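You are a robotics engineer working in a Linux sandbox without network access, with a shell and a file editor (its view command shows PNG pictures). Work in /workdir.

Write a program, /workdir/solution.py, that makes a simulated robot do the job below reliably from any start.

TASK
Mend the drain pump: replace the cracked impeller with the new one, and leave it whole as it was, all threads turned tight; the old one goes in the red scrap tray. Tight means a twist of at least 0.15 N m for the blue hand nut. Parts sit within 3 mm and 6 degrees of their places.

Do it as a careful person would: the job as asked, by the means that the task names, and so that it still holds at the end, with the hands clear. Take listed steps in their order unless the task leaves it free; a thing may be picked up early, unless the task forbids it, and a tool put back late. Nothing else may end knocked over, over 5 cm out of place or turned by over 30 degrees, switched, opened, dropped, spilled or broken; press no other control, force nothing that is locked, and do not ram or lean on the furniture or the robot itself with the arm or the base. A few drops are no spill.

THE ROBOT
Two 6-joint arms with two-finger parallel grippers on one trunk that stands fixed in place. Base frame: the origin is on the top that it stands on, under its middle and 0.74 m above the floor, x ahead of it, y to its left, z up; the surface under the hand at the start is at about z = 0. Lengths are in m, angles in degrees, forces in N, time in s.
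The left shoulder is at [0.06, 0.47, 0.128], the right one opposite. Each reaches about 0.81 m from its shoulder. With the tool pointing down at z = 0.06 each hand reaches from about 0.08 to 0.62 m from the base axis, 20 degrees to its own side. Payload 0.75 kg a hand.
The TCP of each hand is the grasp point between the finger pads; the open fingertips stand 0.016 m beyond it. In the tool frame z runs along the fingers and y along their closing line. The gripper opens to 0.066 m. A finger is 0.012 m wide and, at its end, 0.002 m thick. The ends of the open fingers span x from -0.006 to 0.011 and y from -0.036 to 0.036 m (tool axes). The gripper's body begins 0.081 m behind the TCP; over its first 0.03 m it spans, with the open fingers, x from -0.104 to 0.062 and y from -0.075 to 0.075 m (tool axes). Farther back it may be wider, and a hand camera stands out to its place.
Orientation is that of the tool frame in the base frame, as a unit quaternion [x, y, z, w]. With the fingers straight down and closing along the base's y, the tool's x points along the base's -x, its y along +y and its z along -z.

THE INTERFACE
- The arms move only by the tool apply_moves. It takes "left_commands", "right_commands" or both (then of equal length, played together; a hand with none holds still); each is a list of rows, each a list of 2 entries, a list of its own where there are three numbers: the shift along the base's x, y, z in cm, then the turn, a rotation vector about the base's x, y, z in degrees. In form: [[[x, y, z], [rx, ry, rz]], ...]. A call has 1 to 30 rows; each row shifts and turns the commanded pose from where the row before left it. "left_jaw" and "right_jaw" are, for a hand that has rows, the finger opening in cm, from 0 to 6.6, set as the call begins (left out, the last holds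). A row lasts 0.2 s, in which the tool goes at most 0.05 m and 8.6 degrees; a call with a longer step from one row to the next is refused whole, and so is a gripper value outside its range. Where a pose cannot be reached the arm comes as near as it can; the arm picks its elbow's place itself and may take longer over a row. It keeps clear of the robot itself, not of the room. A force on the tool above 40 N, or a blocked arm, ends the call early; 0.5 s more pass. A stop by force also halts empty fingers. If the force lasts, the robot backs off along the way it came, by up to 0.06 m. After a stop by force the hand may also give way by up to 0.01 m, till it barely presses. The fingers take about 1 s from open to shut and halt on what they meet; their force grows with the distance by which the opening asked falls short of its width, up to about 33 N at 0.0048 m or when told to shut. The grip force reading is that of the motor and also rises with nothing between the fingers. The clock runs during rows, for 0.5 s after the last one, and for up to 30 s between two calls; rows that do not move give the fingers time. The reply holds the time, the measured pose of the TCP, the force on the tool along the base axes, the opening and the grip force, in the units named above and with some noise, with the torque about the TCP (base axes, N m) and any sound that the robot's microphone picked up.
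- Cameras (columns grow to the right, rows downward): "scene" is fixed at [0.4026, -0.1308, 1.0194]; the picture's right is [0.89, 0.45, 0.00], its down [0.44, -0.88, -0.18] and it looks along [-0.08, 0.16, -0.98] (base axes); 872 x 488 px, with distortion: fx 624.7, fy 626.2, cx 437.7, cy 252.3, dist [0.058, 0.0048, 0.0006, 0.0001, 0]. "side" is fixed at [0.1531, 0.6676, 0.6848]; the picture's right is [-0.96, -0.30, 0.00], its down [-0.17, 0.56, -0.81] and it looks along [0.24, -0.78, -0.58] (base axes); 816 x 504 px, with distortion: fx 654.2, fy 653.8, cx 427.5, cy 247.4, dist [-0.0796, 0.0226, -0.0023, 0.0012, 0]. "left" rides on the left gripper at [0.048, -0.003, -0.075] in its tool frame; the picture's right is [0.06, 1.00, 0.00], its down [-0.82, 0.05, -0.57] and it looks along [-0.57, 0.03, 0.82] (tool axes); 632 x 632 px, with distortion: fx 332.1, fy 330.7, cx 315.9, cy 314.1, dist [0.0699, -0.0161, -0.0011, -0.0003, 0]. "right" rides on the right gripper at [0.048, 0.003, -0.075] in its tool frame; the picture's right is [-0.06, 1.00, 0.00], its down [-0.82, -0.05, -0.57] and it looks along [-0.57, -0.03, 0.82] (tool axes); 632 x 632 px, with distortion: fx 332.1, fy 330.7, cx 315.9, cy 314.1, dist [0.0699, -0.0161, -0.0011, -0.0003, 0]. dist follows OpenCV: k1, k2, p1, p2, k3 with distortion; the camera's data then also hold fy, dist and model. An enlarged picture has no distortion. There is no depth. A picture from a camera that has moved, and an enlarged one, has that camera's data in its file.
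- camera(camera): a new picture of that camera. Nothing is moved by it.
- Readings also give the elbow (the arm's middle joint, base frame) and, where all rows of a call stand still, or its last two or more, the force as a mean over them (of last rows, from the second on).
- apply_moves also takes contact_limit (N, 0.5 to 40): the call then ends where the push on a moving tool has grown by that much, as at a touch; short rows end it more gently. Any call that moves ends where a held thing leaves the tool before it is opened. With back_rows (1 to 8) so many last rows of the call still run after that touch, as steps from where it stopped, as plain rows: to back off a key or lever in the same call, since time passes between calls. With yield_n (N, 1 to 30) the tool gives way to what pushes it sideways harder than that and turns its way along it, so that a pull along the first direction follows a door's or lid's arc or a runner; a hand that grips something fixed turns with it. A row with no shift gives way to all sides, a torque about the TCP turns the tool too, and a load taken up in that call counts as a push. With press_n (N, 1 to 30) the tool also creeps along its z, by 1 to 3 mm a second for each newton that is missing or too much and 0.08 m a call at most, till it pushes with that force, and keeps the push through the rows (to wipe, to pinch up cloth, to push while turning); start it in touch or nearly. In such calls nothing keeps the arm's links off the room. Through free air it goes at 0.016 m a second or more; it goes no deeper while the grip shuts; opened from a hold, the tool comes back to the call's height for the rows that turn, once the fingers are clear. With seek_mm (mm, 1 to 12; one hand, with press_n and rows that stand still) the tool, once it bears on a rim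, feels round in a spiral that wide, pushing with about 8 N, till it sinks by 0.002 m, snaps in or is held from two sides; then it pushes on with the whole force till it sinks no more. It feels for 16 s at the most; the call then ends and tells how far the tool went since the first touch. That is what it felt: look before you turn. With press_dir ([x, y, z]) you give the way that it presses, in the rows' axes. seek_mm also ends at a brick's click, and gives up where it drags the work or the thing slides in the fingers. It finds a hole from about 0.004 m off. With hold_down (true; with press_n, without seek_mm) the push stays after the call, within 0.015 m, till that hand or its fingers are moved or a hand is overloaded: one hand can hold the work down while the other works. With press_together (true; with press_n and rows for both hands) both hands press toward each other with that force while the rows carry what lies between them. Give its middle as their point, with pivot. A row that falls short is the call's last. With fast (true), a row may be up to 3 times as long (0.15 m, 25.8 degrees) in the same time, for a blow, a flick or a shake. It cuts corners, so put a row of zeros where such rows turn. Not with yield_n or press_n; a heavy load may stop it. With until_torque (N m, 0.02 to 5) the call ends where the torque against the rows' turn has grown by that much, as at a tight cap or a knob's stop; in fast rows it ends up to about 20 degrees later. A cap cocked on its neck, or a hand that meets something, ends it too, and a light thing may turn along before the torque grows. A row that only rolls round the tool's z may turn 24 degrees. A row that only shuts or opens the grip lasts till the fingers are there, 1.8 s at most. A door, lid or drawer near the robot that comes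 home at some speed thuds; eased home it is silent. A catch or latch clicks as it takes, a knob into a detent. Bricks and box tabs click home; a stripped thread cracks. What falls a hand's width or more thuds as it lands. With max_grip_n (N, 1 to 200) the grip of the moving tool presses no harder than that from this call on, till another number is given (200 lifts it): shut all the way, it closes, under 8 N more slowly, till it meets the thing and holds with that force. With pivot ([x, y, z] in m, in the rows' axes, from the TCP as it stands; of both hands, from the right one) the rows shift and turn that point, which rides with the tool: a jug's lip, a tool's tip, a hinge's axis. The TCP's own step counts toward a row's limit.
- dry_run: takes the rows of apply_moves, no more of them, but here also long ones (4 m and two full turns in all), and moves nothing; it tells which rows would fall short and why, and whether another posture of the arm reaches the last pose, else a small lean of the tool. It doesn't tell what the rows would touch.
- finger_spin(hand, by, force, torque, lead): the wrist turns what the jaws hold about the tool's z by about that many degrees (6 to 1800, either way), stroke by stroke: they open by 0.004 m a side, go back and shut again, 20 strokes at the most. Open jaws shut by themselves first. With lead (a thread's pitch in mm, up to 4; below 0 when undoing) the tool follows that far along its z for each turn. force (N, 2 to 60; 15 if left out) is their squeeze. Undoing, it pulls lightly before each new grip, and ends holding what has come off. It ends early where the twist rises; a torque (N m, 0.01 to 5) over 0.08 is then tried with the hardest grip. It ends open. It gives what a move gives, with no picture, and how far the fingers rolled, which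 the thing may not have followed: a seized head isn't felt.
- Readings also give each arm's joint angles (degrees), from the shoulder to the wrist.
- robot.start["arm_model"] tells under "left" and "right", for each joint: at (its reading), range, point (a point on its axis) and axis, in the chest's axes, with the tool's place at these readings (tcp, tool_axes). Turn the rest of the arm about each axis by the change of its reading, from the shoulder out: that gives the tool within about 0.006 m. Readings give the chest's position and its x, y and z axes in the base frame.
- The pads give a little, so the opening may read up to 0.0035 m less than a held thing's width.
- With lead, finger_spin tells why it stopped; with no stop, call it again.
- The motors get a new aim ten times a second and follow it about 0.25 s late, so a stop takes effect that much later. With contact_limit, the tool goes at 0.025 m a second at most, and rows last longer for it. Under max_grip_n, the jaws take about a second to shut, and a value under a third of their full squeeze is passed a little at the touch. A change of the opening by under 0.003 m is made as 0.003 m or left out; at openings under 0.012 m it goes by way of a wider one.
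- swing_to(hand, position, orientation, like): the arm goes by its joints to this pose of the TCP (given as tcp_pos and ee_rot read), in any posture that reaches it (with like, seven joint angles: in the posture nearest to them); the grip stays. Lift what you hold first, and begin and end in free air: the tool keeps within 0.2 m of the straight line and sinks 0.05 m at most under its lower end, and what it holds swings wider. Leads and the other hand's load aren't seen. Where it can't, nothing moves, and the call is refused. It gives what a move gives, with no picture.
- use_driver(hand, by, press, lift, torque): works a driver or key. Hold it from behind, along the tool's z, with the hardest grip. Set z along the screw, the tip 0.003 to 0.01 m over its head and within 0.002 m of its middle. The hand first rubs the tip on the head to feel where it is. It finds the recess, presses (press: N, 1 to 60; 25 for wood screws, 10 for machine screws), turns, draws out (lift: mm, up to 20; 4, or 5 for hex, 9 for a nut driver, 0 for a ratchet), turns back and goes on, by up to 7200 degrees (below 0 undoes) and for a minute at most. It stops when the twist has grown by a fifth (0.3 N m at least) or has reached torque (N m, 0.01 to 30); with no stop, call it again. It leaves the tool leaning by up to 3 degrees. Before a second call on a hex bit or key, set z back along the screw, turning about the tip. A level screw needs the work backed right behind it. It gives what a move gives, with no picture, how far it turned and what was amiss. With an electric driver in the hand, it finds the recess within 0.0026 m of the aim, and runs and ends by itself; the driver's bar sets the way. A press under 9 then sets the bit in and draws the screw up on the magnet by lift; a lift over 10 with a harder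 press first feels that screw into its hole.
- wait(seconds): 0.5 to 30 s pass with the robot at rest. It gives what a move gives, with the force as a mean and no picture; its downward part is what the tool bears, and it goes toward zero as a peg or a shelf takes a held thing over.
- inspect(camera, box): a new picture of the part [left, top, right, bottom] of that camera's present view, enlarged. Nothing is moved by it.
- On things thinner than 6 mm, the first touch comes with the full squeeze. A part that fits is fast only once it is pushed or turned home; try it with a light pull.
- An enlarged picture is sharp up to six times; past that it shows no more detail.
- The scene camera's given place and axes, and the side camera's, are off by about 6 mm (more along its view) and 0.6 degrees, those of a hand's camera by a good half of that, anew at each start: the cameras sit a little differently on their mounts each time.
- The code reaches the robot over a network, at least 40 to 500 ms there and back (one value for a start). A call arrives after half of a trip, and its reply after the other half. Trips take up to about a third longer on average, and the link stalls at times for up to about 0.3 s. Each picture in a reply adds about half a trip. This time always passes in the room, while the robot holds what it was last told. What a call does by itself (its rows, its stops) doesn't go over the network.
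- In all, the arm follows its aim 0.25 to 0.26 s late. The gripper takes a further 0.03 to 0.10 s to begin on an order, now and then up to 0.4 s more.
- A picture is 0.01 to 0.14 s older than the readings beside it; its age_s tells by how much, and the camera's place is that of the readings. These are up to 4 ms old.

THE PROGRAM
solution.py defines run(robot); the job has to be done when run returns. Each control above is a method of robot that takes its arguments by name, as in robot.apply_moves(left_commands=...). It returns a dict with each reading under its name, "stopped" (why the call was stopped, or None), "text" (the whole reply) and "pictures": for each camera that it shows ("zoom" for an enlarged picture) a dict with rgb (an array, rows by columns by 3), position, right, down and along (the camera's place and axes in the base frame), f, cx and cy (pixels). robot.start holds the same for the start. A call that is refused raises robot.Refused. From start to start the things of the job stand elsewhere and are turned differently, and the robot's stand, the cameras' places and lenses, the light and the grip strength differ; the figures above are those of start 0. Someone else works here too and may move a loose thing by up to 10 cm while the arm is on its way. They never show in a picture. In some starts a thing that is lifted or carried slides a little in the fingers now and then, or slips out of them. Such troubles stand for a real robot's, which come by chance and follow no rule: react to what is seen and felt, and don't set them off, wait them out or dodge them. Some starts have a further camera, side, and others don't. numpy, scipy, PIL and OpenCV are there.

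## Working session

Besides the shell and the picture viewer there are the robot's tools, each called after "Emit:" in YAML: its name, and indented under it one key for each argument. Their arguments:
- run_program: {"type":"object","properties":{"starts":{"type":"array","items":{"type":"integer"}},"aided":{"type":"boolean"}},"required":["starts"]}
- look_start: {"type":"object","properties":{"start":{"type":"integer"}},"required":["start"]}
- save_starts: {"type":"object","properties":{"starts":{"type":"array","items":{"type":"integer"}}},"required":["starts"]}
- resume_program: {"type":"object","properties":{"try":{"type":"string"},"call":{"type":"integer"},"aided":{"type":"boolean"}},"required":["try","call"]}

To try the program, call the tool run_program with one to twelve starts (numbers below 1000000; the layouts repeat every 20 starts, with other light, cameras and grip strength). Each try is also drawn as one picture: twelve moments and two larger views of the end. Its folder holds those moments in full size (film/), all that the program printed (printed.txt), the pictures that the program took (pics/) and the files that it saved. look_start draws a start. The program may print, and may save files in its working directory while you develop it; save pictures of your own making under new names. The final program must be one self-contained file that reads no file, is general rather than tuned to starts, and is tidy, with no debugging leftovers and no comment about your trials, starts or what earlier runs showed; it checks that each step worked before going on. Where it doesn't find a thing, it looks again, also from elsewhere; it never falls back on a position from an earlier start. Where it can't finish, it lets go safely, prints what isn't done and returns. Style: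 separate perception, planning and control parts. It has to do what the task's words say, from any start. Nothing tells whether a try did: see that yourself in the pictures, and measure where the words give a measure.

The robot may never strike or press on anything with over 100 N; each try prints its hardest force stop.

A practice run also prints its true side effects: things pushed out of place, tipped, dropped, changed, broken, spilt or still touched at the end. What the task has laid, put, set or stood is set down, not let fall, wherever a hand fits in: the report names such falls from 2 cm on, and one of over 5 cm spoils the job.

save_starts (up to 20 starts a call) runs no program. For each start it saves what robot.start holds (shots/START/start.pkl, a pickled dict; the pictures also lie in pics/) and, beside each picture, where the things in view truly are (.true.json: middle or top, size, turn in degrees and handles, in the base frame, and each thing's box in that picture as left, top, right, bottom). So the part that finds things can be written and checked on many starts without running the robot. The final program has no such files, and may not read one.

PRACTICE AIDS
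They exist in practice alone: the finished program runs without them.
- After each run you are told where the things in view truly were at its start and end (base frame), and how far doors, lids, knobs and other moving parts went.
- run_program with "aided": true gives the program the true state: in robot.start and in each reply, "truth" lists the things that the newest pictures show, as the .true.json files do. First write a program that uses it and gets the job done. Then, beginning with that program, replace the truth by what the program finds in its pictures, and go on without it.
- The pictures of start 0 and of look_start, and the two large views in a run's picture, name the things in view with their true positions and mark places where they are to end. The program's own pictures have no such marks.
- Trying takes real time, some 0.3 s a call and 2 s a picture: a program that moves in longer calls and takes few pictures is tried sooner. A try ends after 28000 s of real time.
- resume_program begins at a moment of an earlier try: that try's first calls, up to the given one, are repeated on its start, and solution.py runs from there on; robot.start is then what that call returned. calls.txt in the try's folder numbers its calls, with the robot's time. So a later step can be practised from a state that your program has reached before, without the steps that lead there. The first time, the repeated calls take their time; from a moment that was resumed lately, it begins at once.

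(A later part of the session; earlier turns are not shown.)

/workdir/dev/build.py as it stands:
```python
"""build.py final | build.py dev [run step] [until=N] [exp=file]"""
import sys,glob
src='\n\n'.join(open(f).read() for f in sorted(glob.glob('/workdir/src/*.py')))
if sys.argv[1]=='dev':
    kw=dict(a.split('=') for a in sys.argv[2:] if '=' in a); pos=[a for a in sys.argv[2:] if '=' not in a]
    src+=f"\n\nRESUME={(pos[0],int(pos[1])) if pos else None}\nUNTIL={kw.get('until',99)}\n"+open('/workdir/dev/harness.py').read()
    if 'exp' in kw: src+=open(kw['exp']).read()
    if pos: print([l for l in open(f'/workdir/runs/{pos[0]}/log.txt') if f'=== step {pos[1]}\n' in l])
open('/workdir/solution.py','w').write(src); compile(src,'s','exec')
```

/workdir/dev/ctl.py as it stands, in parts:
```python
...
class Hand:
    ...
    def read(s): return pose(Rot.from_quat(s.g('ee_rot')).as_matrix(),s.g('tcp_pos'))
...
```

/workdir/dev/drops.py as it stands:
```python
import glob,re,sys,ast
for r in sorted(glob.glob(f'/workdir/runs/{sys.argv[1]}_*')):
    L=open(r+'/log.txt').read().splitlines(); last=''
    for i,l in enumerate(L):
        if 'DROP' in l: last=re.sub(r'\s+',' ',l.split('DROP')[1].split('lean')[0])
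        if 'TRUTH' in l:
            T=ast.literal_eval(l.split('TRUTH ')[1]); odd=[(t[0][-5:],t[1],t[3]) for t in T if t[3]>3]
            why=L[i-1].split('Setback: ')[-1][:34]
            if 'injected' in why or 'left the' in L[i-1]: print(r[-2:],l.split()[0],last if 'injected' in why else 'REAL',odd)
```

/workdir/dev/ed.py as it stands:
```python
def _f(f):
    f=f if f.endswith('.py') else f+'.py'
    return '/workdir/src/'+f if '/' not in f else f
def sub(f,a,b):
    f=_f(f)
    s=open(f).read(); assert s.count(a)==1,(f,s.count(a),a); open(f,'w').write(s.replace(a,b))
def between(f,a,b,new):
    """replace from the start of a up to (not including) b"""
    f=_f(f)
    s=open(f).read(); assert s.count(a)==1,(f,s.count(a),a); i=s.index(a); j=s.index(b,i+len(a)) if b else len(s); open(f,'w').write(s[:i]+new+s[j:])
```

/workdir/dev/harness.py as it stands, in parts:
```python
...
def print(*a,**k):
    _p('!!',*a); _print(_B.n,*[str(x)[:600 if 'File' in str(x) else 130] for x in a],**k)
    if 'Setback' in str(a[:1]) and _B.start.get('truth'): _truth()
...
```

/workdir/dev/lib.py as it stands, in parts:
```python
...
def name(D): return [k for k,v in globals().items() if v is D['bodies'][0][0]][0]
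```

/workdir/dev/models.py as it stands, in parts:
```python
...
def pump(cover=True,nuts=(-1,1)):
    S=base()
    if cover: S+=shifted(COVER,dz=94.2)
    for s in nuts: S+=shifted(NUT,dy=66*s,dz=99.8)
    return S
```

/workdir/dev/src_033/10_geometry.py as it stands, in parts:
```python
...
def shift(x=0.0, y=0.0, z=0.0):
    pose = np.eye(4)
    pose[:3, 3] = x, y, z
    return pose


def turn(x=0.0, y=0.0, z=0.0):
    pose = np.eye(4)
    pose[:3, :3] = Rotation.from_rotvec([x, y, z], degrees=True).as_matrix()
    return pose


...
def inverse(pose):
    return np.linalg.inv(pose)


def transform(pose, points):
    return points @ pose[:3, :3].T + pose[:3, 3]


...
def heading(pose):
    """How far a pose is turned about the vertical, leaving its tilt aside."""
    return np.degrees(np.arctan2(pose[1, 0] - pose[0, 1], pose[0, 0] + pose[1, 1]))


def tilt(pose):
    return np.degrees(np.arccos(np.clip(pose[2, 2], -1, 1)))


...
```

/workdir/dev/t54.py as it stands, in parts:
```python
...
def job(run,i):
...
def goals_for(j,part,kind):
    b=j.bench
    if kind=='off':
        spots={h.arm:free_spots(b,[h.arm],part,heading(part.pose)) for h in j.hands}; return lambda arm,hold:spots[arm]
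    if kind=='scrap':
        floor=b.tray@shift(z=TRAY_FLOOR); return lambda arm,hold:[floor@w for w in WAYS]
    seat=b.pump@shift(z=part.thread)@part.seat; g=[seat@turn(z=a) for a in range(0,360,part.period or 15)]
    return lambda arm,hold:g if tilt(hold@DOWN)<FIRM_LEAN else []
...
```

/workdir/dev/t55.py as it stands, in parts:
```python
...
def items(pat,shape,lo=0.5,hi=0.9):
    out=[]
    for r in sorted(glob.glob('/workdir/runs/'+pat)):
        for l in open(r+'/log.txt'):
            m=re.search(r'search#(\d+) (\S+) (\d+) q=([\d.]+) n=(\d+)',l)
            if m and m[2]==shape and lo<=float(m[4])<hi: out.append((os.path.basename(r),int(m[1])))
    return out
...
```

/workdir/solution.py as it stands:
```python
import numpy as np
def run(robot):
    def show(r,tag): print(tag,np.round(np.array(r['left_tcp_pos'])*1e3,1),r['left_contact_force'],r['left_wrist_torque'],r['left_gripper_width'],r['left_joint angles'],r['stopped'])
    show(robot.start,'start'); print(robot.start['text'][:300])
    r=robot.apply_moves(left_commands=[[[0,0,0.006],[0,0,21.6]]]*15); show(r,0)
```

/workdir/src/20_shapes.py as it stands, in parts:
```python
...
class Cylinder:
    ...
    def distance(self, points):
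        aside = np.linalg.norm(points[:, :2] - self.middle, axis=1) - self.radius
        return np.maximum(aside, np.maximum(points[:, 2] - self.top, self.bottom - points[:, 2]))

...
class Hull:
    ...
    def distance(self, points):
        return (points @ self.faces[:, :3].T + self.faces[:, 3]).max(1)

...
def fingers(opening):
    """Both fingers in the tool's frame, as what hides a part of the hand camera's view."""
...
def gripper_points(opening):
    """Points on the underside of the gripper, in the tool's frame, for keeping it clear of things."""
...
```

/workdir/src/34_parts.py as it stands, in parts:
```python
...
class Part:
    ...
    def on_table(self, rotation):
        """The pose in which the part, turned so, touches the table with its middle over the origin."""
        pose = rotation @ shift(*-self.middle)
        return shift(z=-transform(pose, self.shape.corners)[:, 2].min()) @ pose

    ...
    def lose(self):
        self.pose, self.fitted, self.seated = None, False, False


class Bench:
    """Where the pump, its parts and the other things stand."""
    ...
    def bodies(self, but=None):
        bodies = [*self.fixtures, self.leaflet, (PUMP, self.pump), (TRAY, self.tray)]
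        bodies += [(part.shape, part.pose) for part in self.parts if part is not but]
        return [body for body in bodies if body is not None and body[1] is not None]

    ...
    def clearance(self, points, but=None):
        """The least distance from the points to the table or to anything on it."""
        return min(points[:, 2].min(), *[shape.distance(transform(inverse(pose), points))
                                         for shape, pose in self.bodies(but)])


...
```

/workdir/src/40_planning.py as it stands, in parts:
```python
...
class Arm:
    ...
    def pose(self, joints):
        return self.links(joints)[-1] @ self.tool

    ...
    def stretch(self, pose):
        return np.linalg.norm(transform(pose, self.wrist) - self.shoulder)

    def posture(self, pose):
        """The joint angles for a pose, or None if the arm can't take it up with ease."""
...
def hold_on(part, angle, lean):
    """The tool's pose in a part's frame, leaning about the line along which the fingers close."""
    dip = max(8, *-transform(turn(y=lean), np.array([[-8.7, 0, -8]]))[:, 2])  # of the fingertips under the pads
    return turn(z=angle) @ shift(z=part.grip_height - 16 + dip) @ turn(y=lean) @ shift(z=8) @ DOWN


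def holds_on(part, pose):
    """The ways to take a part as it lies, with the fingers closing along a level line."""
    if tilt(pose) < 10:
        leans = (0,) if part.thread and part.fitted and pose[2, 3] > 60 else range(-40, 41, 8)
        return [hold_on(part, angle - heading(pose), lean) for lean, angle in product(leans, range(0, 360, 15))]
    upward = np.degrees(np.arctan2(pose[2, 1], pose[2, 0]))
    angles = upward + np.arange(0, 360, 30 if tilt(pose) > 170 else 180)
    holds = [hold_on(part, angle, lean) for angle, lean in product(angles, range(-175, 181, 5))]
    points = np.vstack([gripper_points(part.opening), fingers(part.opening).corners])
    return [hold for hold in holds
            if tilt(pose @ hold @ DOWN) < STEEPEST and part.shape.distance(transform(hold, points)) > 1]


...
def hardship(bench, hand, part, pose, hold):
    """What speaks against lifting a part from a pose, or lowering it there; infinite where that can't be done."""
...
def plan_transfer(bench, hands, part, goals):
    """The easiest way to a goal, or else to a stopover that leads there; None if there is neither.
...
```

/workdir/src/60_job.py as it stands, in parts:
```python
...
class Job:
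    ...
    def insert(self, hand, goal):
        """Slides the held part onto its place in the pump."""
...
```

```bash
cd /workdir && cat > dev/t58.py <<'E'
import sys; sys.path.insert(0,'/workdir/dev')
from t54 import *
CASES=[(9,0,'on'),(8,2,'on'),(7,3,'on'),(5,4,'scrap'),(6,5,'on')]
def trial(seed):
    rng=np.random.default_rng(seed); run=rng.choice(['030_start42','030_start54','030_start57','030_start58','030_start63','030_start65','030_start69','030_start75','030_start76','030_start79'])
    i,k,kind=CASES[seed%5]; j=job(run,i); b=j.bench; part=b.parts[k]; part.lose()
    ang=rng.choice(part.tilts[1:])
    while True:
        r,a=rng.uniform(60,260),rng.uniform(0,6.28); pose=shift(b.pump[0,3]+r*np.cos(a),b.pump[1,3]+r*np.sin(a))@turn(z=rng.uniform(0,360))@part.on_table(turn(y=ang))
        pts=transform(pose,part.shape.corners)
        if pose[0,3]>40 and min(s.distance(transform(inverse(p),pts)) for s,p in b.bodies())>3 and not (np.abs(transform(inverse(b.tray),pose[:3,3]))[:2]<70).all(): break
    part.pose=pose; out=[]; t=time.process_time(); gap=min(s.distance(transform(inverse(p),pts)) for s,p in b.bodies(part))
    for _ in range(4):
        p=plan_transfer(b,j.hands,part,goals_for(j,part,kind))
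        if p is None: out.append('NONE'); break
        out.append(f'{p.hand.side[0]}{tilt(part.pose@p.hold@DOWN):.0f}>{tilt(p.goal@p.hold@DOWN):.0f}'+(f'@{tilt(p.goal):.0f}' if p.is_stopover else ''))
        if not p.is_stopover: break
        part.pose=p.goal if tilt(p.goal)>60 else shift(*p.goal[:2,3])@turn(z=heading(p.goal))
    return f'{part.name[:8]:8} {ang:3d} {seed:3d} {run[-2:]} {np.round(pose[:2,3]).astype(int)} gap{gap:.0f} {" ".join(out)} {time.process_time()-t:.0f}s'
if __name__=='__main__':
    with Pool(2) as P: print('\n'.join(sorted(P.map(trial,range(int(sys.argv[1]),int(sys.argv[2])),1))))
E
time OMP_NUM_THREADS=1 python3 dev/t58.py 0 80
```

```text
cover    117  11 54 [ 64 116] gap13 NONE 1s
cover    117  26 76 [383 112] gap18 NONE 1s
cover    117  36 58 [457  -3] gap11 NONE 1s
cover    117  61 63 [400  99] gap40 NONE 1s
cover    117  71 79 [311 -48] gap23 r32>50@35 l0>0 2s
cover    180   1 63 [431 298] gap13 NONE 2s
cover    180   6 63 [190 196] gap29 NONE 2s
cover    180  16 65 [399 179] gap26 NONE 2s
cover    180  21 58 [513  75] gap32 NONE 1s
cover    180  31 65 [123  -8] gap24 NONE 2s
cover    180  41 69 [428 246] gap38 NONE 0s
cover    180  46 65 [63 83] gap13 NONE 2s
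cover    180  51 58 [324 219] gap23 NONE 1s
cover    180  56 58 [343 266] gap39 NONE 1s
cover    180  66 79 [374 -26] gap28 NONE 2s
cover    180  76 65 [ 172 -136] gap15 NONE 2s
cracked  135   3 76 [217  76] gap4 NONE 1s
cracked  135   8 75 [224 297] gap28 NONE 2s
cracked  135  13 76 [358  26] gap16 NONE 1s
cracked  135  18 76 [ 52 -47] gap7 NONE 1s
cracked  135  23 42 [ 391 -108] gap75 NONE 1s
cracked  135  28 69 [ 291 -144] gap20 NONE 2s
cracked  135  33 76 [425 -60] gap37 NONE 1s
cracked  135  38 57 [216  -2] gap7 NONE 2s
cracked  135  43 65 [188 149] gap30 NONE 2s
cracked  135  48 54 [316 -35] gap72 NONE 2s
cracked  135  53 75 [304 172] gap21 NONE 1s
cracked  135  58 65 [427 266] gap28 NONE 2s
cracked  135  63 63 [330 183] gap8 NONE 1s
cracked  135  68 63 [147 -14] gap15 NONE 1s
cracked  135  73 76 [256 166] gap21 NONE 1s
cracked  135  78 75 [87 35] gap36 NONE 2s
hand nut  90  20 76 [403 152] gap57 l5>5@90 l40>38@12 l0>0 4s
hand nut  90  25 65 [433 235] gap41 l35>43@12 l0>0 2s
hand nut  90  30 54 [336 -67] gap94 l40>38@12 l0>0 2s
hand nut  90  35 54 [311  49] gap54 l5>5@90 r25>53@12 l16>16 4s
hand nut  90  60 54 [233 128] gap8 NONE 2s
hand nut  90  65 54 [ 67 208] gap63 l30>48@12 l0>0 2s
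hand nut  90  70 69 [175 281] gap88 l40>38@12 l0>0 2s
hand nut  90  75 69 [236  28] gap12 r35>43@12 l8>8 2s
hand nut 180   0 76 [390  74] gap46 l40>50@90 r35>43@12 l24>24 4s
hand nut 180   5 69 [57 73] gap40 l40>50@90 l40>38@12 l0>0 5s
hand nut 180  10 75 [381 -36] gap22 r40>50@90 r40>38@12 l0>0 4s
hand nut 180  15 79 [160 285] gap89 l40>50@90 l40>38@12 l0>0 4s
hand nut 180  40 65 [176  22] gap49 r40>50@90 r40>38@12 l24>24 4s
hand nut 180  45 79 [298 -66] gap72 r40>50@90 r40>38@12 l24>24 4s
hand nut 180  50 75 [117 -13] gap22 l40>50@90 l35>43@12 l0>0 4s
hand nut 180  55 79 [331 329] gap46 l40>50@90 l40>38@12 l0>0 4s
new impe 135   4 75 [408 -12] gap15 NONE 1s
new impe 135   9 63 [182  40] gap29 NONE 2s
new impe 135  14 54 [140 -14] gap25 NONE 1s
new impe 135  19 65 [252 -13] gap19 NONE 2s
new impe 135  24 58 [211  35] gap12 NONE 2s
new impe 135  29 79 [125  71] gap4 NONE 1s
new impe 135  34 42 [295 294] gap52 NONE 1s
new impe 135  39 79 [323 -78] gap73 NONE 1s
new impe 135  44 69 [176 158] gap26 NONE 1s
new impe 135  49 42 [147 172] gap19 NONE 1s
new impe 135  54 58 [480 181] gap7 NONE 1s
new impe 135  59 75 [507 198] gap14 NONE 2s
new impe 135  64 65 [433 155] gap28 NONE 1s
new impe 135  69 42 [389 -62] gap51 NONE 1s
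new impe 135  74 54 [116 -33] gap50 NONE 2s
new impe 135  79 54 [ 58 -11] gap6 NONE 1s
sieve    127   2 76 [317 -72] gap18 NONE 1s
sieve    127  12 69 [365 314] gap6 l42>40@45 l0>0 1s
sieve    127  22 75 [425 116] gap23 NONE 1s
sieve    127  32 76 [ 384 -128] gap24 NONE 1s
sieve    127  67 75 [252  35] gap8 NONE 1s
sieve    180   7 79 [ 322 -137] gap12 r0>53@127 r37>45@45 l8>8 4s
sieve    180  17 75 [247  21] gap14 NONE 1s
sieve    180  27 42 [368 137] gap20 l0>53@127 l37>45@45 l0>0 3s
sieve    180  37 54 [ 67 143] gap43 l0>53@127 r42>40@45 l16>16 3s
sieve    180  42 42 [372 -62] gap35 r0>53@127 r42>40@45 r16>16 2s
sieve    180  47 42 [170 282] gap75 l0>53@127 l37>45@45 l0>0 3s
sieve    180  52 79 [ 48 139] gap17 l0>53@127 r37>45@45 l8>8 4s
sieve    180  57 42 [362 -77] gap40 r0>53@127 r42>40@45 r16>16 3s
sieve    180  62 63 [ 385 -107] gap39 r0>53@127 l42>40@45 l0>0 3s
sieve    180  72 79 [145 296] gap7 l0>53@127 r37>45@45 l8>8 4s
sieve    180  77 42 [286 223] gap56 l0>53@127 l37>45@45 l0>0 3s
real	1m29.062s
user	2m28.371s
sys	0m1.759s
```

```bash
cd /workdir && python3 dev/drops.py 031; cat > dev/t57.py <<'E'
import sys; sys.path.insert(0,'/workdir/dev')
from t54 import *
b=Bench([np.zeros(3)])
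for part in b.parts[1:5]:
  for ang in part.tilts[1:2]:
    pose=part.on_table(turn(y=ang)); print(part.name,ang)
    for a in (0,180):
      for lean in range(-175,181,5):
        hold=hold_on(part,a,lean); t=tilt(pose@hold@DOWN)
        if t>62 or abs(lean)>105: continue
        G=gripper_points(part.opening); F=fingers(part.opening).corners
        own=part.shape.distance(transform(hold,np.vstack([G,F])))
        def ends(p): return f'{tilt(p@hold@DOWN):.0f} g{transform(p@hold,G)[:,2].min():.0f} f{transform(p@hold,F)[:,2].min():.1f}'
        print('  ',a,lean,f'own{own:.1f} pick',ends(pose),'| rel',ends(part.on_table(turn(y=part.rights))))
E
python3 dev/t57.py
```

```text
52 220  cover [349.1 165.9 200.4]  [('cover', [366, 163, 26], 117)]
73 212  hand nut [229.3 70. 166.9]  []
80 106  hand nut [319.7 131. 185. ]  [('d nut', [140, 29, 13], 90)]
80 239  hand nut [327.5 -29.5 183.3]  [('d nut', [140, 29, 13], 90), ('d nut', [279, -64, 13], 90)]
80 284  cover [323.2 69.4 207.2]  [('cover', [82, 114, 26], 117), ('d nut', [140, 29, 13], 90), ('d nut', [279, -64, 13], 90)]
81 268  sieve [338.8 73.5 166.7]  []
81 318  cracked impeller [394.8 -74.9 185.4]  []
81 390  sieve [325.8 47.6 180. ]  [('sieve', [330, 53, 107], 9)]
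81 482  cover [200.4 207.7 200.3]  []
81 555  hand nut [356.3 165.7 179.6]  [('d nut', [268, 297, 13], 90)]
82 106  hand nut [277.7 119. 161.5]  []
82 131 REAL []
82 261  hand nut [ 237.4 -100.7 191.7]  []
82 386  cracked impeller [306.4 -85.2 195.8]  []
84 103  hand nut [283.5 127.7 188.3]  []
84 218  hand nut [144.4 -18.7 185.2]  [('d nut', [50, -101, 13], 90)]
84 303  sieve [333. 49.1 153.3]  [('d nut', [50, -101, 13], 90)]
84 444  sieve [387.5 237.9 123.6]  [('d nut', [50, -101, 13], 90)]
84 561  cover [195.8 160.5 203.6]  [('d nut', [50, -101, 13], 90)]
84 771  hand nut [163.4 -44.3 362.3]  [('d nut', [465, -59, 13], 90)]
86 104  hand nut [331.5 118.8 184.2]  [('d nut', [550, 3, 13], 90)]
86 268  sieve [ 319.1 -338.3 167.9]  [('d nut', [550, 3, 13], 90)]
86 311  cracked impeller [ 410.9 -106.9 187.7]  [('d nut', [550, 3, 13], 90)]
88 102  hand nut [240.3 188.2 182. ]  [('d nut', [288, 169, 13], 90)]
88 191 REAL [('d nut', [288, 169, 13], 90), ('d nut', [228, 328, 14], 78)]
88 343  new impeller [172.6 99.1 157.6]  [('d nut', [288, 169, 13], 90), ('d nut', [223, 326, 13], 90)]
91 296  cracked impeller [ 274.5 -239.7 171.7]  []
91 333  new impeller [199.5 112.4 160.1]  []
91 406  sieve [340.1 210.8 185.6]  []
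91 469  cover [353.1 146.3 219.4]  [('cover', [401, 172, 25], 118)]
94 252  cover [327.3 271.9 223.3]  []
94 290  sieve [184.6 105.9 192.4]  []
94 361  cracked impeller [184. 102.8 157.3]  []
94 432  new impeller [156.2 -45.9 94.9]  []
94 552 REAL []
97 102  hand nut [230.2 167. 159.6]  []
97 319  cover [278.2 135.3 217.8]  [('cover', [209, 214, 26], 117)]
98 99  hand nut [237. 147.4 186.2]  []
98 444  cover [457.2 264.8 196.2]  []
98 507  hand nut [321.1 161.5 176.7]  []
hand nut 90
   0 -105 own8.7 pick 15 g23 f4.3 | rel 93 g-52 f-16.5
   0 -100 own8.8 pick 10 g24 f4.9 | rel 88 g-46 f-11.1
   0 -95 own8.8 pick 5 g25 f5.6 | rel 83 g-40 f-5.5
   0 -90 own8.9 pick 0 g26 f6.3 | rel 78 g-32 f0.9
   0 -85 own8.6 pick 5 g25 f6.3 | rel 73 g-24 f7.5
   0 -80 own8.4 pick 10 g24 f6.3 | rel 68 g-16 f7.7
   0 -75 own8.2 pick 15 g23 f6.3 | rel 63 g-8 f7.9
   0 -70 own8.0 pick 20 g22 f6.4 | rel 58 g0 f8.1
   0 -65 own7.8 pick 25 g21 f6.6 | rel 53 g9 f8.4
   0 -60 own7.7 pick 30 g20 f6.8 | rel 48 g17 f8.6
   0 -55 own7.6 pick 35 g19 f7.1 | rel 43 g22 f8.8
   0 -50 own7.6 pick 40 g15 f7.4 | rel 38 g23 f9.1
   0 -45 own7.6 pick 45 g3 f7.8 | rel 33 g24 f9.3
   0 -40 own7.6 pick 50 g-9 f8.2 | rel 28 g26 f9.5
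   0 -35 own7.7 pick 55 g-20 f8.7 | rel 23 g27 f9.8
   0 -30 own7.6 pick 60 g-32 f9.2 | rel 18 g28 f10.0
   180 30 own7.6 pick 60 g-8 f2.6 | rel 18 g26 f9.1
   180 35 own7.6 pick 55 g-0 f2.4 | rel 23 g25 f9.3
   180 40 own7.6 pick 50 g8 f2.4 | rel 28 g24 f9.5
   180 45 own7.6 pick 45 g15 f2.4 | rel 33 g22 f9.7
   180 50 own7.7 pick 40 g16 f2.5 | rel 38 g21 f10.0
   180 55 own7.9 pick 35 g17 f2.7 | rel 43 g11 f10.4
   180 60 own8.1 pick 30 g19 f3.0 | rel 48 g-1 f10.8
   180 65 own8.5 pick 25 g20 f3.4 | rel 53 g-13 f11.2
   180 70 own8.6 pick 20 g21 f3.8 | rel 58 g-24 f11.7
   180 75 own8.7 pick 15 g23 f4.3 | rel 63 g-36 f12.3
   180 80 own8.8 pick 10 g24 f4.9 | rel 68 g-46 f12.8
   180 85 own8.8 pick 5 g25 f5.6 | rel 73 g-57 f9.2
   180 90 own8.9 pick 0 g26 f6.3 | rel 78 g-67 f3.0
   180 95 own8.6 pick 5 g25 f6.3 | rel 83 g-76 f-3.0
   180 100 own8.4 pick 10 g24 f6.3 | rel 88 g-84 f-9.0
   180 105 own8.2 pick 15 g23 f6.3 | rel 93 g-92 f-14.7
cover 117
   0 -105 own-1.1 pick 12 g27 f9.4 | rel 70 g24 f50.6
   0 -100 own-0.6 pick 17 g26 f9.4 | rel 65 g31 f50.2
   0 -95 own-0.2 pick 22 g25 f9.6 | rel 60 g39 f50.0
   0 -90 own0.4 pick 27 g24 f9.4 | rel 55 g48 f50.4
   0 -85 own2.2 pick 32 g22 f9.4 | rel 50 g56 f50.9
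   0 -80 own2.8 pick 37 g21 f9.4 | rel 45 g64 f51.4
   0 -75 own2.8 pick 42 g12 f9.5 | rel 40 g65 f52.0
   0 -70 own2.8 pick 47 g0 f9.7 | rel 35 g67 f52.5
   0 -65 own2.9 pick 52 g-12 f10.0 | rel 30 g69 f53.1
   0 -60 own2.9 pick 57 g-23 f10.4 | rel 25 g70 f53.7
   0 -55 own2.9 pick 62 g-35 f10.8 | rel 20 g72 f54.3
   180 55 own5.4 pick 62 g-8 f5.8 | rel 20 g70 f53.8
   180 60 own5.9 pick 57 g-0 f5.6 | rel 25 g69 f54.0
   180 65 own6.5 pick 52 g8 f5.5 | rel 30 g68 f54.2
   180 70 own7.1 pick 47 g16 f5.5 | rel 35 g67 f54.5
   180 75 own6.1 pick 42 g19 f5.6 | rel 40 g63 f54.8
   180 80 own4.9 pick 37 g20 f5.7 | rel 45 g51 f55.2
   180 85 own3.8 pick 32 g21 f6.0 | rel 50 g39 f55.6
   180 90 own2.7 pick 27 g23 f6.3 | rel 55 g27 f56.1
   180 95 own1.7 pick 22 g24 f6.7 | rel 60 g16 f56.6
   180 100 own0.7 pick 17 g25 f7.2 | rel 65 g5 f57.1
   180 105 own-0.1 pick 12 g26 f7.8 | rel 70 g-6 f57.6
sieve 127
   0 -105 own-0.2 pick 22 g28 f12.8 | rel 60 g15 f26.4
   0 -100 own0.1 pick 27 g27 f12.9 | rel 55 g23 f26.2
   0 -95 own-1.5 pick 32 g26 f13.2 | rel 50 g32 f26.2
   0 -90 own-0.3 pick 37 g25 f13.1 | rel 45 g39 f26.7
   0 -85 own2.2 pick 42 g16 f13.0 | rel 40 g41 f27.3
   0 -80 own4.6 pick 47 g4 f13.1 | rel 35 g43 f27.9
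   0 -75 own5.8 pick 52 g-8 f13.2 | rel 30 g44 f28.5
   0 -70 own5.8 pick 57 g-20 f13.4 | rel 25 g46 f29.2
   180 70 own8.1 pick 57 g3 f8.8 | rel 25 g45 f30.4
   180 75 own5.3 pick 52 g11 f8.7 | rel 30 g44 f30.6
   180 80 own4.3 pick 47 g19 f8.7 | rel 35 g43 f30.9
   180 85 own3.3 pick 42 g22 f8.7 | rel 40 g39 f31.2
   180 90 own1.5 pick 37 g23 f8.9 | rel 45 g27 f31.6
   180 95 own-0.2 pick 32 g25 f9.2 | rel 50 g15 f32.0
   180 100 own-1.9 pick 27 g26 f9.5 | rel 55 g4 f32.5
   180 105 own-0.9 pick 22 g27 f9.9 | rel 60 g-8 f33.0
cracked impeller 135
   0 -105 own0.5 pick 30 g17 f3.5 | rel 60 g10 f20.9
   0 -100 own-0.9 pick 35 g16 f3.8 | rel 55 g18 f20.7
   0 -95 own-0.2 pick 40 g12 f4.1 | rel 50 g26 f20.7
   0 -90 own1.9 pick 45 g-0 f4.0 | rel 45 g33 f21.2
   0 -85 own1.3 pick 50 g-13 f3.9 | rel 40 g35 f21.8
   0 -80 own1.7 pick 55 g-25 f4.0 | rel 35 g37 f22.4
   0 -75 own3.8 pick 60 g-37 f4.1 | rel 30 g39 f23.0
   180 75 own4.2 pick 60 g-12 f-0.7 | rel 30 g39 f25.1
   180 80 own2.2 pick 55 g-4 f-0.9 | rel 35 g37 f25.3
   180 85 own1.4 pick 50 g5 f-0.9 | rel 40 g34 f25.7
   180 90 own1.9 pick 45 g11 f-0.9 | rel 45 g22 f26.1
   180 95 own2.4 pick 40 g13 f-0.8 | rel 50 g10 f26.5
   180 100 own0.7 pick 35 g14 f-0.6 | rel 55 g-2 f26.9
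   180 105 own-0.8 pick 30 g15 f-0.3 | rel 60 g-13 f27.5
```

```bash
cd /workdir && cat > /tmp/p2.py <<'E'
from ed import *
sub('40_planning','holds = [hold_on(part, angle, lean) for angle, lean in product(angles, range(-175, 181, 5))]','holds = [hold_on(part, angle, lean) @ shift(z=-2.5) for angle, lean in product(angles, range(-175, 181, 5))]')
E
PYTHONPATH=dev python3 /tmp/p2.py; python3 - <<'E'
s=open('/workdir/dev/t58.py').read()
s=s.replace("if p is None: out.append('NONE'); break","""if p is None:
            why={}
            for h in j.hands:
                for hold in holds_on(part,part.pose):
                    if tilt(hold@DOWN)>105 and ang<180: continue
                    T=part.pose@hold; P=transform(T,gripper_points(part.opening))
                    w='tab' if P[:,2].min()<6 or transform(T,fingers(part.opening).corners)[:,2].min()<1.5 else 'obst' if b.clearance(P,part)<6 else 'far' if h.arm.stretch(T)>h.arm.reach else 'post' if h.arm.posture(T) is None else 'ok' if hardship(b,h,part,part.pose,hold)<99 else 'lift'
                    why[h.side[0]+w]=why.get(h.side[0]+w,0)+1
            out.append('NONE '+' '.join(f'{k}{v}' for k,v in sorted(why.items()) if 'tab' not in k)); break""")
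s=s.replace("ang=rng.choice(part.tilts[1:])","ang=part.tilts[1]")
open('/workdir/dev/t58.py','w').write(s)
E
time OMP_NUM_THREADS=1 python3 dev/t58.py 0 60
```

```text
cover    117   1 63 [157 180] gap37 NONE lobst12 robst12 2s
cover    117   6 63 [207 179] gap17 NONE lok12 rfar12 2s
cover    117  11 54 [ 64 116] gap13 NONE lobst12 robst12 1s
cover    117  16 65 [413 159] gap13 l32>50@35 l0>0 2s
cover    117  21 58 [534  64] gap13 NONE lobst12 robst12 1s
cover    117  26 76 [383 112] gap18 NONE lobst12 robst12 1s
cover    117  31 65 [380  62] gap5 NONE lobst12 robst12 2s
cover    117  36 58 [457  -3] gap11 NONE lobst12 robst12 1s
cover    117  41 69 [416 267] gap32 NONE lobst12 robst12 1s
cover    117  46 65 [ 64 107] gap38 NONE lobst12 robst12 2s
cover    117  51 58 [320 195] gap6 l37>45@35 l0>0 0s
cover    117  56 58 [362 281] gap55 NONE lobst12 robst12 1s
cracked  135   3 76 [217  76] gap4 NONE  2s
cracked  135   8 75 [224 297] gap28 NONE  2s
cracked  135  13 76 [358  26] gap16 NONE  1s
cracked  135  18 76 [ 52 -47] gap7 NONE  1s
cracked  135  23 42 [ 391 -108] gap75 NONE  2s
cracked  135  28 69 [ 291 -144] gap20 NONE  2s
cracked  135  33 76 [425 -60] gap37 NONE  1s
cracked  135  38 57 [216  -2] gap7 NONE  1s
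cracked  135  43 65 [188 149] gap30 NONE  2s
cracked  135  48 54 [316 -35] gap72 NONE  2s
cracked  135  53 75 [304 172] gap21 NONE  1s
cracked  135  58 65 [427 266] gap28 NONE  2s
hand nut  90   0 76 [377  73] gap44 l0>0@90 l40>38@12 l0>0 4s
hand nut  90   5 69 [60 60] gap40 l35>43@12 l0>0 2s
hand nut  90  10 75 [374 -46] gap21 NONE lobst24 robst24 2s
hand nut  90  15 79 [147 281] gap89 l35>43@12 l0>0 2s
hand nut  90  20 76 [403 152] gap57 l5>5@90 l40>38@12 l0>0 4s
hand nut  90  25 65 [433 235] gap41 l40>38@12 l0>0 2s
hand nut  90  30 54 [336 -67] gap94 l40>38@12 l0>0 2s
hand nut  90  35 54 [311  49] gap54 l5>5@90 r25>53@12 l16>16 4s
hand nut  90  40 65 [466   2] gap6 l35>43@12 l0>0 2s
hand nut  90  45 79 [293 -54] gap71 r35>43@12 l24>24 2s
hand nut  90  50 75 [104 -11] gap20 l0>0@90 l35>43@12 l0>0 3s
hand nut  90  55 79 [329 316] gap46 l10>10@90 l40>38@12 l0>0 4s
new impe 135   4 75 [408 -12] gap15 NONE  1s
new impe 135   9 63 [182  40] gap29 NONE  2s
new impe 135  14 54 [140 -14] gap25 NONE  1s
new impe 135  19 65 [252 -13] gap19 NONE  2s
new impe 135  24 58 [211  35] gap12 NONE  3s
new impe 135  29 79 [125  71] gap4 NONE  2s
new impe 135  34 42 [295 294] gap52 NONE  2s
new impe 135  39 79 [323 -78] gap73 NONE  1s
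new impe 135  44 69 [176 158] gap26 NONE  1s
new impe 135  49 42 [147 172] gap19 NONE  2s
new impe 135  54 58 [480 181] gap7 NONE  2s
new impe 135  59 75 [507 198] gap14 NONE  2s
sieve    127   2 76 [317 -72] gap18 NONE lobst5 robst5 1s
sieve    127   7 79 [ 320 -149] gap13 r37>45@45 l8>8 2s
sieve    127  12 69 [365 314] gap6 l42>40@45 l0>0 1s
sieve    127  17 75 [255  12] gap9 l42>40@45 l0>0 1s
sieve    127  22 75 [425 116] gap23 NONE lobst5 robst5 1s
sieve    127  27 42 [373 127] gap8 NONE lobst5 robst5 1s
sieve    127  32 76 [ 384 -128] gap24 r37>45@45 l0>0 1s
sieve    127  37 54 [ 55 145] gap56 NONE lobst5 robst5 1s
sieve    127  42 42 [376 -51] gap33 r37>45@45 r16>16 1s
sieve    127  47 42 [64 92] gap13 l37>45@45 l0>0 1s
sieve    127  52 79 [202 109] gap11 NONE lobst5 robst5 2s
sieve    127  57 42 [368 -87] gap51 NONE lobst5 robst5 1s
real	0m56.198s
user	1m38.450s
sys	0m1.069s
```

```bash
cd /workdir && PYTHONPATH=dev python3 -c "
from ed import *
sub('40_planning','[:, 2].min() < 1.5','[:, 2].min() < 0.5')" && python3 dev/build.py dev
```

```text
(no output)
```

Emit:
run_program:
  starts: [100,101,102,103,104,105,106,107,108,109,110,111]

```text
start 100: the program ran to its end; ended at 1142 s after 727 calls; force stops 0; side effects: none; picture: runs/034_start100/film.png
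truly, at the start (base frame, m): new impeller middle [0.47, -0.011, 0.014], turned -56.0 degrees; fluff sieve middle [0.33, 0.05, 0.103], turned -90.0 degrees; pump cover middle [0.33, 0.05, 0.121], turned -90.0 degrees; blue hand nut middle [0.33, 0.116, 0.113], turned -90.0 degrees; blue hand nut middle [0.33, -0.016, 0.113], turned -90.0 degrees; red scrap tray top [0.441, -0.142, 0.003], turned -90.0 degrees; red scrap tray middle [0.441, -0.142, 0.018], turned -90.0 degrees
truly, at the end (base frame, m): new impeller middle [0.331, 0.05, 0.092], turned -89.0 degrees; fluff sieve middle [0.329, 0.05, 0.103], turned -90.0 degrees; pump cover middle [0.33, 0.05, 0.121], turned -90.0 degrees; blue hand nut middle [0.33, 0.116, 0.113], turned -93.0 degrees; blue hand nut middle [0.33, -0.016, 0.113], turned -142.0 degrees; cracked impeller middle [0.441, -0.143, 0.018], turned -150.0 degrees; red scrap tray top [0.441, -0.142, 0.003], turned -90.0 degrees
727 DONE

start 101: the program ran to its end; ended at 1104 s after 671 calls; force stops 0; side effects: none; picture: runs/034_start101/film.png
truly, at the start (base frame, m): new impeller middle [0.227, -0.075, 0.014], turned 140.0 degrees; fluff sieve middle [0.33, 0.05, 0.103], turned -90.0 degrees; pump cover middle [0.33, 0.05, 0.121], turned -90.0 degrees; blue hand nut middle [0.33, 0.116, 0.113], turned -90.0 degrees; blue hand nut middle [0.33, -0.016, 0.113], turned -90.0 degrees; red scrap tray top [0.417, -0.151, 0.003], turned 41.0 degrees; red scrap tray middle [0.417, -0.151, 0.018], turned 41.0 degrees; leaflet middle [0.657, -0.02, 0.133], turned -83.0 degrees
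truly, at the end (base frame, m): new impeller middle [0.33, 0.05, 0.092], turned -150.0 degrees; fluff sieve middle [0.33, 0.05, 0.103], turned -89.0 degrees; pump cover middle [0.331, 0.05, 0.121], turned -90.0 degrees; blue hand nut middle [0.33, 0.116, 0.113], turned -107.0 degrees; blue hand nut middle [0.33, -0.016, 0.113], turned -125.0 degrees; cracked impeller middle [0.422, -0.154, 0.018], turned -140.0 degrees; red scrap tray top [0.417, -0.151, 0.003], turned 41.0 degrees; red scrap tray middle [0.417, -0.151, 0.018], turned 41.0 degrees
671 DONE

start 102: the program ran to its end; ended at 1182 s after 824 calls; force stops 0; side effects: none; picture: runs/034_start102/film.png
truly, at the start (base frame, m): new impeller middle [0.097, -0.111, 0.014], turned 160.0 degrees; fluff sieve middle [0.28, 0.05, 0.103], turned -90.0 degrees; pump cover middle [0.28, 0.05, 0.121], turned -90.0 degrees; blue hand nut middle [0.28, 0.116, 0.113], turned -90.0 degrees; blue hand nut middle [0.28, -0.016, 0.113], turned -90.0 degrees; red scrap tray top [0.28, -0.29, 0.003], turned -90.0 degrees; red scrap tray middle [0.28, -0.29, 0.018], turned -90.0 degrees; leaflet middle [0.66, 0.093, 0.133], turned -88.0 degrees
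truly, at the end (base frame, m): new impeller middle [0.28, 0.05, 0.092], turned -150.0 degrees; fluff sieve middle [0.28, 0.051, 0.103], turned -91.0 degrees; pump cover middle [0.281, 0.049, 0.121], turned -90.0 degrees; blue hand nut middle [0.28, 0.116, 0.113], turned -153.0 degrees; blue hand nut middle [0.28, -0.016, 0.113], turned -153.0 degrees; cracked impeller middle [0.287, -0.291, 0.018], turned -117.0 degrees; red scrap tray top [0.28, -0.29, 0.003], turned -90.0 degrees; red scrap tray middle [0.28, -0.29, 0.018], turned -90.0 degrees
207 Setback: the right hand was held up (stopped in row 1 (right hand): the held thing left the tool; the commanded pose is now the me
824 DONE

start 103: the program ran to its end; ended at 1008 s after 733 calls; force stops 0; side effects: none; picture: runs/034_start103/film.png
truly, at the start (base frame, m): new impeller middle [0.179, 0.104, 0.014], turned 162.0 degrees; fluff sieve middle [0.28, 0.1, 0.103], turned -90.0 degrees; pump cover middle [0.28, 0.1, 0.121], turned -90.0 degrees; blue hand nut middle [0.28, 0.166, 0.113], turned -90.0 degrees; blue hand nut middle [0.28, 0.034, 0.113], turned -90.0 degrees; red scrap tray top [0.232, -0.122, 0.003], turned 74.0 degrees; leaflet middle [0.611, 0.158, 0.133], turned -102.0 degrees; red scrap tray middle [0.232, -0.122, 0.018], turned 74.0 degrees
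truly, at the end (base frame, m): new impeller middle [0.28, 0.1, 0.092], turned 150.0 degrees; fluff sieve middle [0.28, 0.101, 0.103], turned -90.0 degrees; pump cover middle [0.28, 0.1, 0.121], turned -90.0 degrees; blue hand nut middle [0.28, 0.166, 0.113], turned -128.0 degrees; blue hand nut middle [0.28, 0.034, 0.113], turned -8.0 degrees; cracked impeller middle [0.229, -0.124, 0.018], turned -166.0 degrees; red scrap tray top [0.232, -0.122, 0.003], turned 74.0 degrees
429 Setback: the cover isn't where it was.
733 DONE

start 104: the program ran to its end; ended at 927 s after 709 calls; force stops 0; side effects: none; picture: runs/034_start104/film.png
truly, at the start (base frame, m): new impeller middle [0.406, -0.033, 0.014], turned -80.0 degrees; fluff sieve middle [0.33, 0.05, 0.103], turned -90.0 degrees; pump cover middle [0.33, 0.05, 0.121], turned -90.0 degrees; blue hand nut middle [0.33, 0.116, 0.113], turned -90.0 degrees; blue hand nut middle [0.33, -0.016, 0.113], turned -90.0 degrees; red scrap tray top [0.261, -0.156, 0.003], turned 116.0 degrees; red scrap tray middle [0.261, -0.156, 0.018], turned 116.0 degrees; leaflet middle [0.604, 0.085, 0.133], turned -87.0 degrees
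truly, at the end (base frame, m): new impeller middle [0.33, 0.051, 0.092], turned -150.0 degrees; fluff sieve middle [0.331, 0.05, 0.103], turned -91.0 degrees; pump cover middle [0.331, 0.049, 0.121], turned -90.0 degrees; blue hand nut middle [0.33, 0.116, 0.113], turned -115.0 degrees; blue hand nut middle [0.33, -0.016, 0.113], turned -142.0 degrees; cracked impeller middle [0.266, -0.157, 0.018], turned -123.0 degrees; red scrap tray top [0.261, -0.156, 0.003], turned 116.0 degrees; red scrap tray middle [0.261, -0.156, 0.018], turned 116.0 degrees
709 DONE

start 105: the program ran to its end; ended at 934 s after 702 calls; force stops 0; side effects: none; picture: runs/034_start105/film.png
truly, at the start (base frame, m): new impeller middle [0.169, -0.043, 0.014], turned -121.0 degrees; fluff sieve middle [0.28, 0.1, 0.103], turned -90.0 degrees; pump cover middle [0.28, 0.1, 0.121], turned -90.0 degrees; blue hand nut middle [0.28, 0.166, 0.113], turned -90.0 degrees; blue hand nut middle [0.28, 0.034, 0.113], turned -90.0 degrees; red scrap tray top [0.28, -0.24, 0.003], turned -90.0 degrees; red scrap tray middle [0.28, -0.24, 0.018], turned -90.0 degrees; leaflet middle [0.571, 0.014, 0.133], turned -95.0 degrees
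truly, at the end (base frame, m): new impeller middle [0.28, 0.099, 0.092], turned -92.0 degrees; fluff sieve middle [0.28, 0.099, 0.103], turned -90.0 degrees; pump cover middle [0.281, 0.099, 0.121], turned -90.0 degrees; blue hand nut middle [0.28, 0.166, 0.113], turned -100.0 degrees; blue hand nut middle [0.28, 0.034, 0.113], turned 35.0 degrees; cracked impeller middle [0.275, -0.243, 0.018], turned -150.0 degrees; red scrap tray top [0.28, -0.24, 0.003], turned -90.0 degrees; red scrap tray middle [0.28, -0.24, 0.018], turned -90.0 degrees
702 DONE

start 106: the program ran to its end; ended at 965 s after 691 calls; force stops 0; side effects: none; picture: runs/034_start106/film.png
truly, at the start (base frame, m): new impeller middle [0.237, -0.052, 0.014], turned 159.0 degrees; fluff sieve middle [0.33, 0.0, 0.103], turned -90.0 degrees; pump cover middle [0.33, 0.0, 0.121], turned -90.0 degrees; blue hand nut middle [0.33, 0.066, 0.113], turned -90.0 degrees; blue hand nut middle [0.33, -0.066, 0.113], turned -90.0 degrees; red scrap tray top [0.439, -0.184, 0.003], turned -97.0 degrees; red scrap tray middle [0.439, -0.184, 0.018], turned -97.0 degrees; leaflet middle [0.677, 0.112, 0.133], turned -88.0 degrees
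truly, at the end (base frame, m): new impeller middle [0.33, 0.0, 0.092], turned -151.0 degrees; fluff sieve middle [0.33, 0.001, 0.103], turned -74.0 degrees; pump cover middle [0.331, -0.001, 0.121], turned -90.0 degrees; blue hand nut middle [0.33, 0.066, 0.113], turned -111.0 degrees; blue hand nut middle [0.33, -0.066, 0.113], turned -125.0 degrees; cracked impeller middle [0.443, -0.184, 0.018], turned -98.0 degrees; red scrap tray top [0.439, -0.184, 0.003], turned -97.0 degrees; red scrap tray middle [0.439, -0.184, 0.018], turned -97.0 degrees
691 DONE

start 107: the program ran to its end; ended at 1070 s after 712 calls; force stops 0; side effects: none; picture: runs/034_start107/film.png
truly, at the start (base frame, m): new impeller middle [0.409, 0.072, 0.014], turned -115.0 degrees; fluff sieve middle [0.28, 0.1, 0.103], turned -90.0 degrees; pump cover middle [0.28, 0.1, 0.121], turned -90.0 degrees; blue hand nut middle [0.28, 0.166, 0.113], turned -90.0 degrees; blue hand nut middle [0.28, 0.034, 0.113], turned -90.0 degrees; red scrap tray top [0.28, -0.24, 0.003], turned -90.0 degrees; red scrap tray middle [0.28, -0.24, 0.018], turned -90.0 degrees; leaflet middle [0.596, 0.177, 0.133], turned -95.0 degrees
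truly, at the end (base frame, m): new impeller middle [0.28, 0.1, 0.092], turned 92.0 degrees; fluff sieve middle [0.28, 0.1, 0.103], turned -90.0 degrees; pump cover middle [0.281, 0.099, 0.121], turned -90.0 degrees; blue hand nut middle [0.28, 0.166, 0.113], turned -84.0 degrees; blue hand nut middle [0.28, 0.034, 0.113], turned 19.0 degrees; cracked impeller middle [0.284, -0.239, 0.018], turned -150.0 degrees; red scrap tray top [0.28, -0.24, 0.003], turned -90.0 degrees; red scrap tray middle [0.28, -0.24, 0.018], turned -90.0 degrees
421 Setback: the left hand was held up (stopped in row 2 (left hand): the held thing left the tool; the commanded pose is now the meas
712 DONE

start 108: the program ran to its end; ended at 1035 s after 710 calls; force stops 0; side effects: none; picture: runs/034_start108/film.png
truly, at the start (base frame, m): new impeller middle [0.1, 0.106, 0.014], turned -21.0 degrees; fluff sieve middle [0.23, 0.1, 0.103], turned -90.0 degrees; pump cover middle [0.23, 0.1, 0.121], turned -90.0 degrees; blue hand nut middle [0.23, 0.166, 0.113], turned -90.0 degrees; blue hand nut middle [0.23, 0.034, 0.113], turned -90.0 degrees; red scrap tray top [0.23, -0.24, 0.003], turned -90.0 degrees; leaflet middle [0.48, 0.2, 0.133], turned -104.0 degrees; red scrap tray middle [0.23, -0.24, 0.018], turned -90.0 degrees
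truly, at the end (base frame, m): new impeller middle [0.23, 0.099, 0.092], turned -30.0 degrees; fluff sieve middle [0.23, 0.099, 0.103], turned -76.0 degrees; pump cover middle [0.23, 0.099, 0.121], turned -90.0 degrees; blue hand nut middle [0.23, 0.166, 0.113], turned 138.0 degrees; blue hand nut middle [0.23, 0.034, 0.113], turned 30.0 degrees; cracked impeller middle [0.236, -0.249, 0.018], turned -152.0 degrees; red scrap tray top [0.23, -0.24, 0.003], turned -90.0 degrees; red scrap tray middle [0.23, -0.24, 0.018], turned -90.0 degrees; leaflet middle [0.48, 0.2, 0.133], turned -104.0 degrees
710 DONE

start 109: the program ran to its end; ended at 989 s after 758 calls; force stops 0; side effects: none; picture: runs/034_start109/film.png
truly, at the start (base frame, m): new impeller middle [0.292, -0.039, 0.014], turned -57.0 degrees; fluff sieve middle [0.28, 0.1, 0.103], turned -90.0 degrees; pump cover middle [0.28, 0.1, 0.121], turned -90.0 degrees; blue hand nut middle [0.28, 0.166, 0.113], turned -90.0 degrees; blue hand nut middle [0.28, 0.034, 0.113], turned -90.0 degrees; red scrap tray top [0.28, -0.24, 0.003], turned -90.0 degrees; red scrap tray middle [0.28, -0.24, 0.018], turned -90.0 degrees; leaflet middle [0.607, 0.159, 0.133], turned -101.0 degrees
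truly, at the end (base frame, m): new impeller middle [0.28, 0.1, 0.092], turned 32.0 degrees; fluff sieve middle [0.28, 0.1, 0.103], turned -90.0 degrees; pump cover middle [0.28, 0.1, 0.121], turned -90.0 degrees; blue hand nut middle [0.28, 0.166, 0.113], turned -127.0 degrees; blue hand nut middle [0.28, 0.034, 0.113], turned 18.0 degrees; cracked impeller middle [0.282, -0.239, 0.018], turned -150.0 degrees; red scrap tray top [0.28, -0.24, 0.003], turned -90.0 degrees; red scrap tray middle [0.28, -0.24, 0.018], turned -90.0 degrees
314 Setback: the new impeller isn't where it was.
390 Setback: the new impeller has swivelled in the fingers.
758 DONE

start 110: the program ran to its end; ended at 940 s after 699 calls; force stops 0; side effects: none; picture: runs/034_start110/film.png
truly, at the start (base frame, m): new impeller middle [0.391, 0.104, 0.014], turned 138.0 degrees; fluff sieve middle [0.28, 0.1, 0.103], turned -90.0 degrees; pump cover middle [0.28, 0.1, 0.121], turned -90.0 degrees; blue hand nut middle [0.28, 0.166, 0.113], turned -90.0 degrees; blue hand nut middle [0.28, 0.034, 0.113], turned -90.0 degrees; red scrap tray top [0.28, -0.24, 0.003], turned -90.0 degrees; red scrap tray middle [0.28, -0.24, 0.018], turned -90.0 degrees; leaflet middle [0.605, -0.023, 0.133], turned -97.0 degrees
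truly, at the end (base frame, m): new impeller middle [0.28, 0.1, 0.092], turned 143.0 degrees; fluff sieve middle [0.279, 0.1, 0.103], turned -90.0 degrees; pump cover middle [0.281, 0.1, 0.121], turned -90.0 degrees; blue hand nut middle [0.28, 0.166, 0.113], turned -128.0 degrees; blue hand nut middle [0.28, 0.034, 0.113], turned 22.0 degrees; cracked impeller middle [0.276, -0.24, 0.018], turned -151.0 degrees; red scrap tray top [0.28, -0.24, 0.003], turned -90.0 degrees; red scrap tray middle [0.28, -0.24, 0.018], turned -90.0 degrees
341 Setback: the new impeller isn't where it was.
699 DONE

start 111: the program ran to its end; ended at 884 s after 660 calls; force stops 0; side effects: none; picture: runs/034_start111/film.png
truly, at the start (base frame, m): new impeller middle [0.155, 0.133, 0.014], turned 165.0 degrees; fluff sieve middle [0.28, 0.1, 0.103], turned -90.0 degrees; pump cover middle [0.28, 0.1, 0.121], turned -90.0 degrees; blue hand nut middle [0.28, 0.166, 0.113], turned -90.0 degrees; blue hand nut middle [0.28, 0.034, 0.113], turned -90.0 degrees; red scrap tray top [0.28, -0.24, 0.003], turned -90.0 degrees; red scrap tray middle [0.28, -0.24, 0.018], turned -90.0 degrees
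truly, at the end (base frame, m): new impeller middle [0.281, 0.1, 0.092], turned 150.0 degrees; fluff sieve middle [0.281, 0.1, 0.103], turned -90.0 degrees; pump cover middle [0.281, 0.099, 0.121], turned -90.0 degrees; blue hand nut middle [0.28, 0.166, 0.113], turned -126.0 degrees; blue hand nut middle [0.28, 0.034, 0.113], turned 16.0 degrees; cracked impeller middle [0.283, -0.241, 0.018], turned -150.0 degrees; red scrap tray top [0.28, -0.24, 0.003], turned -90.0 degrees; red scrap tray middle [0.28, -0.24, 0.018], turned -90.0 degrees
660 DONE
```

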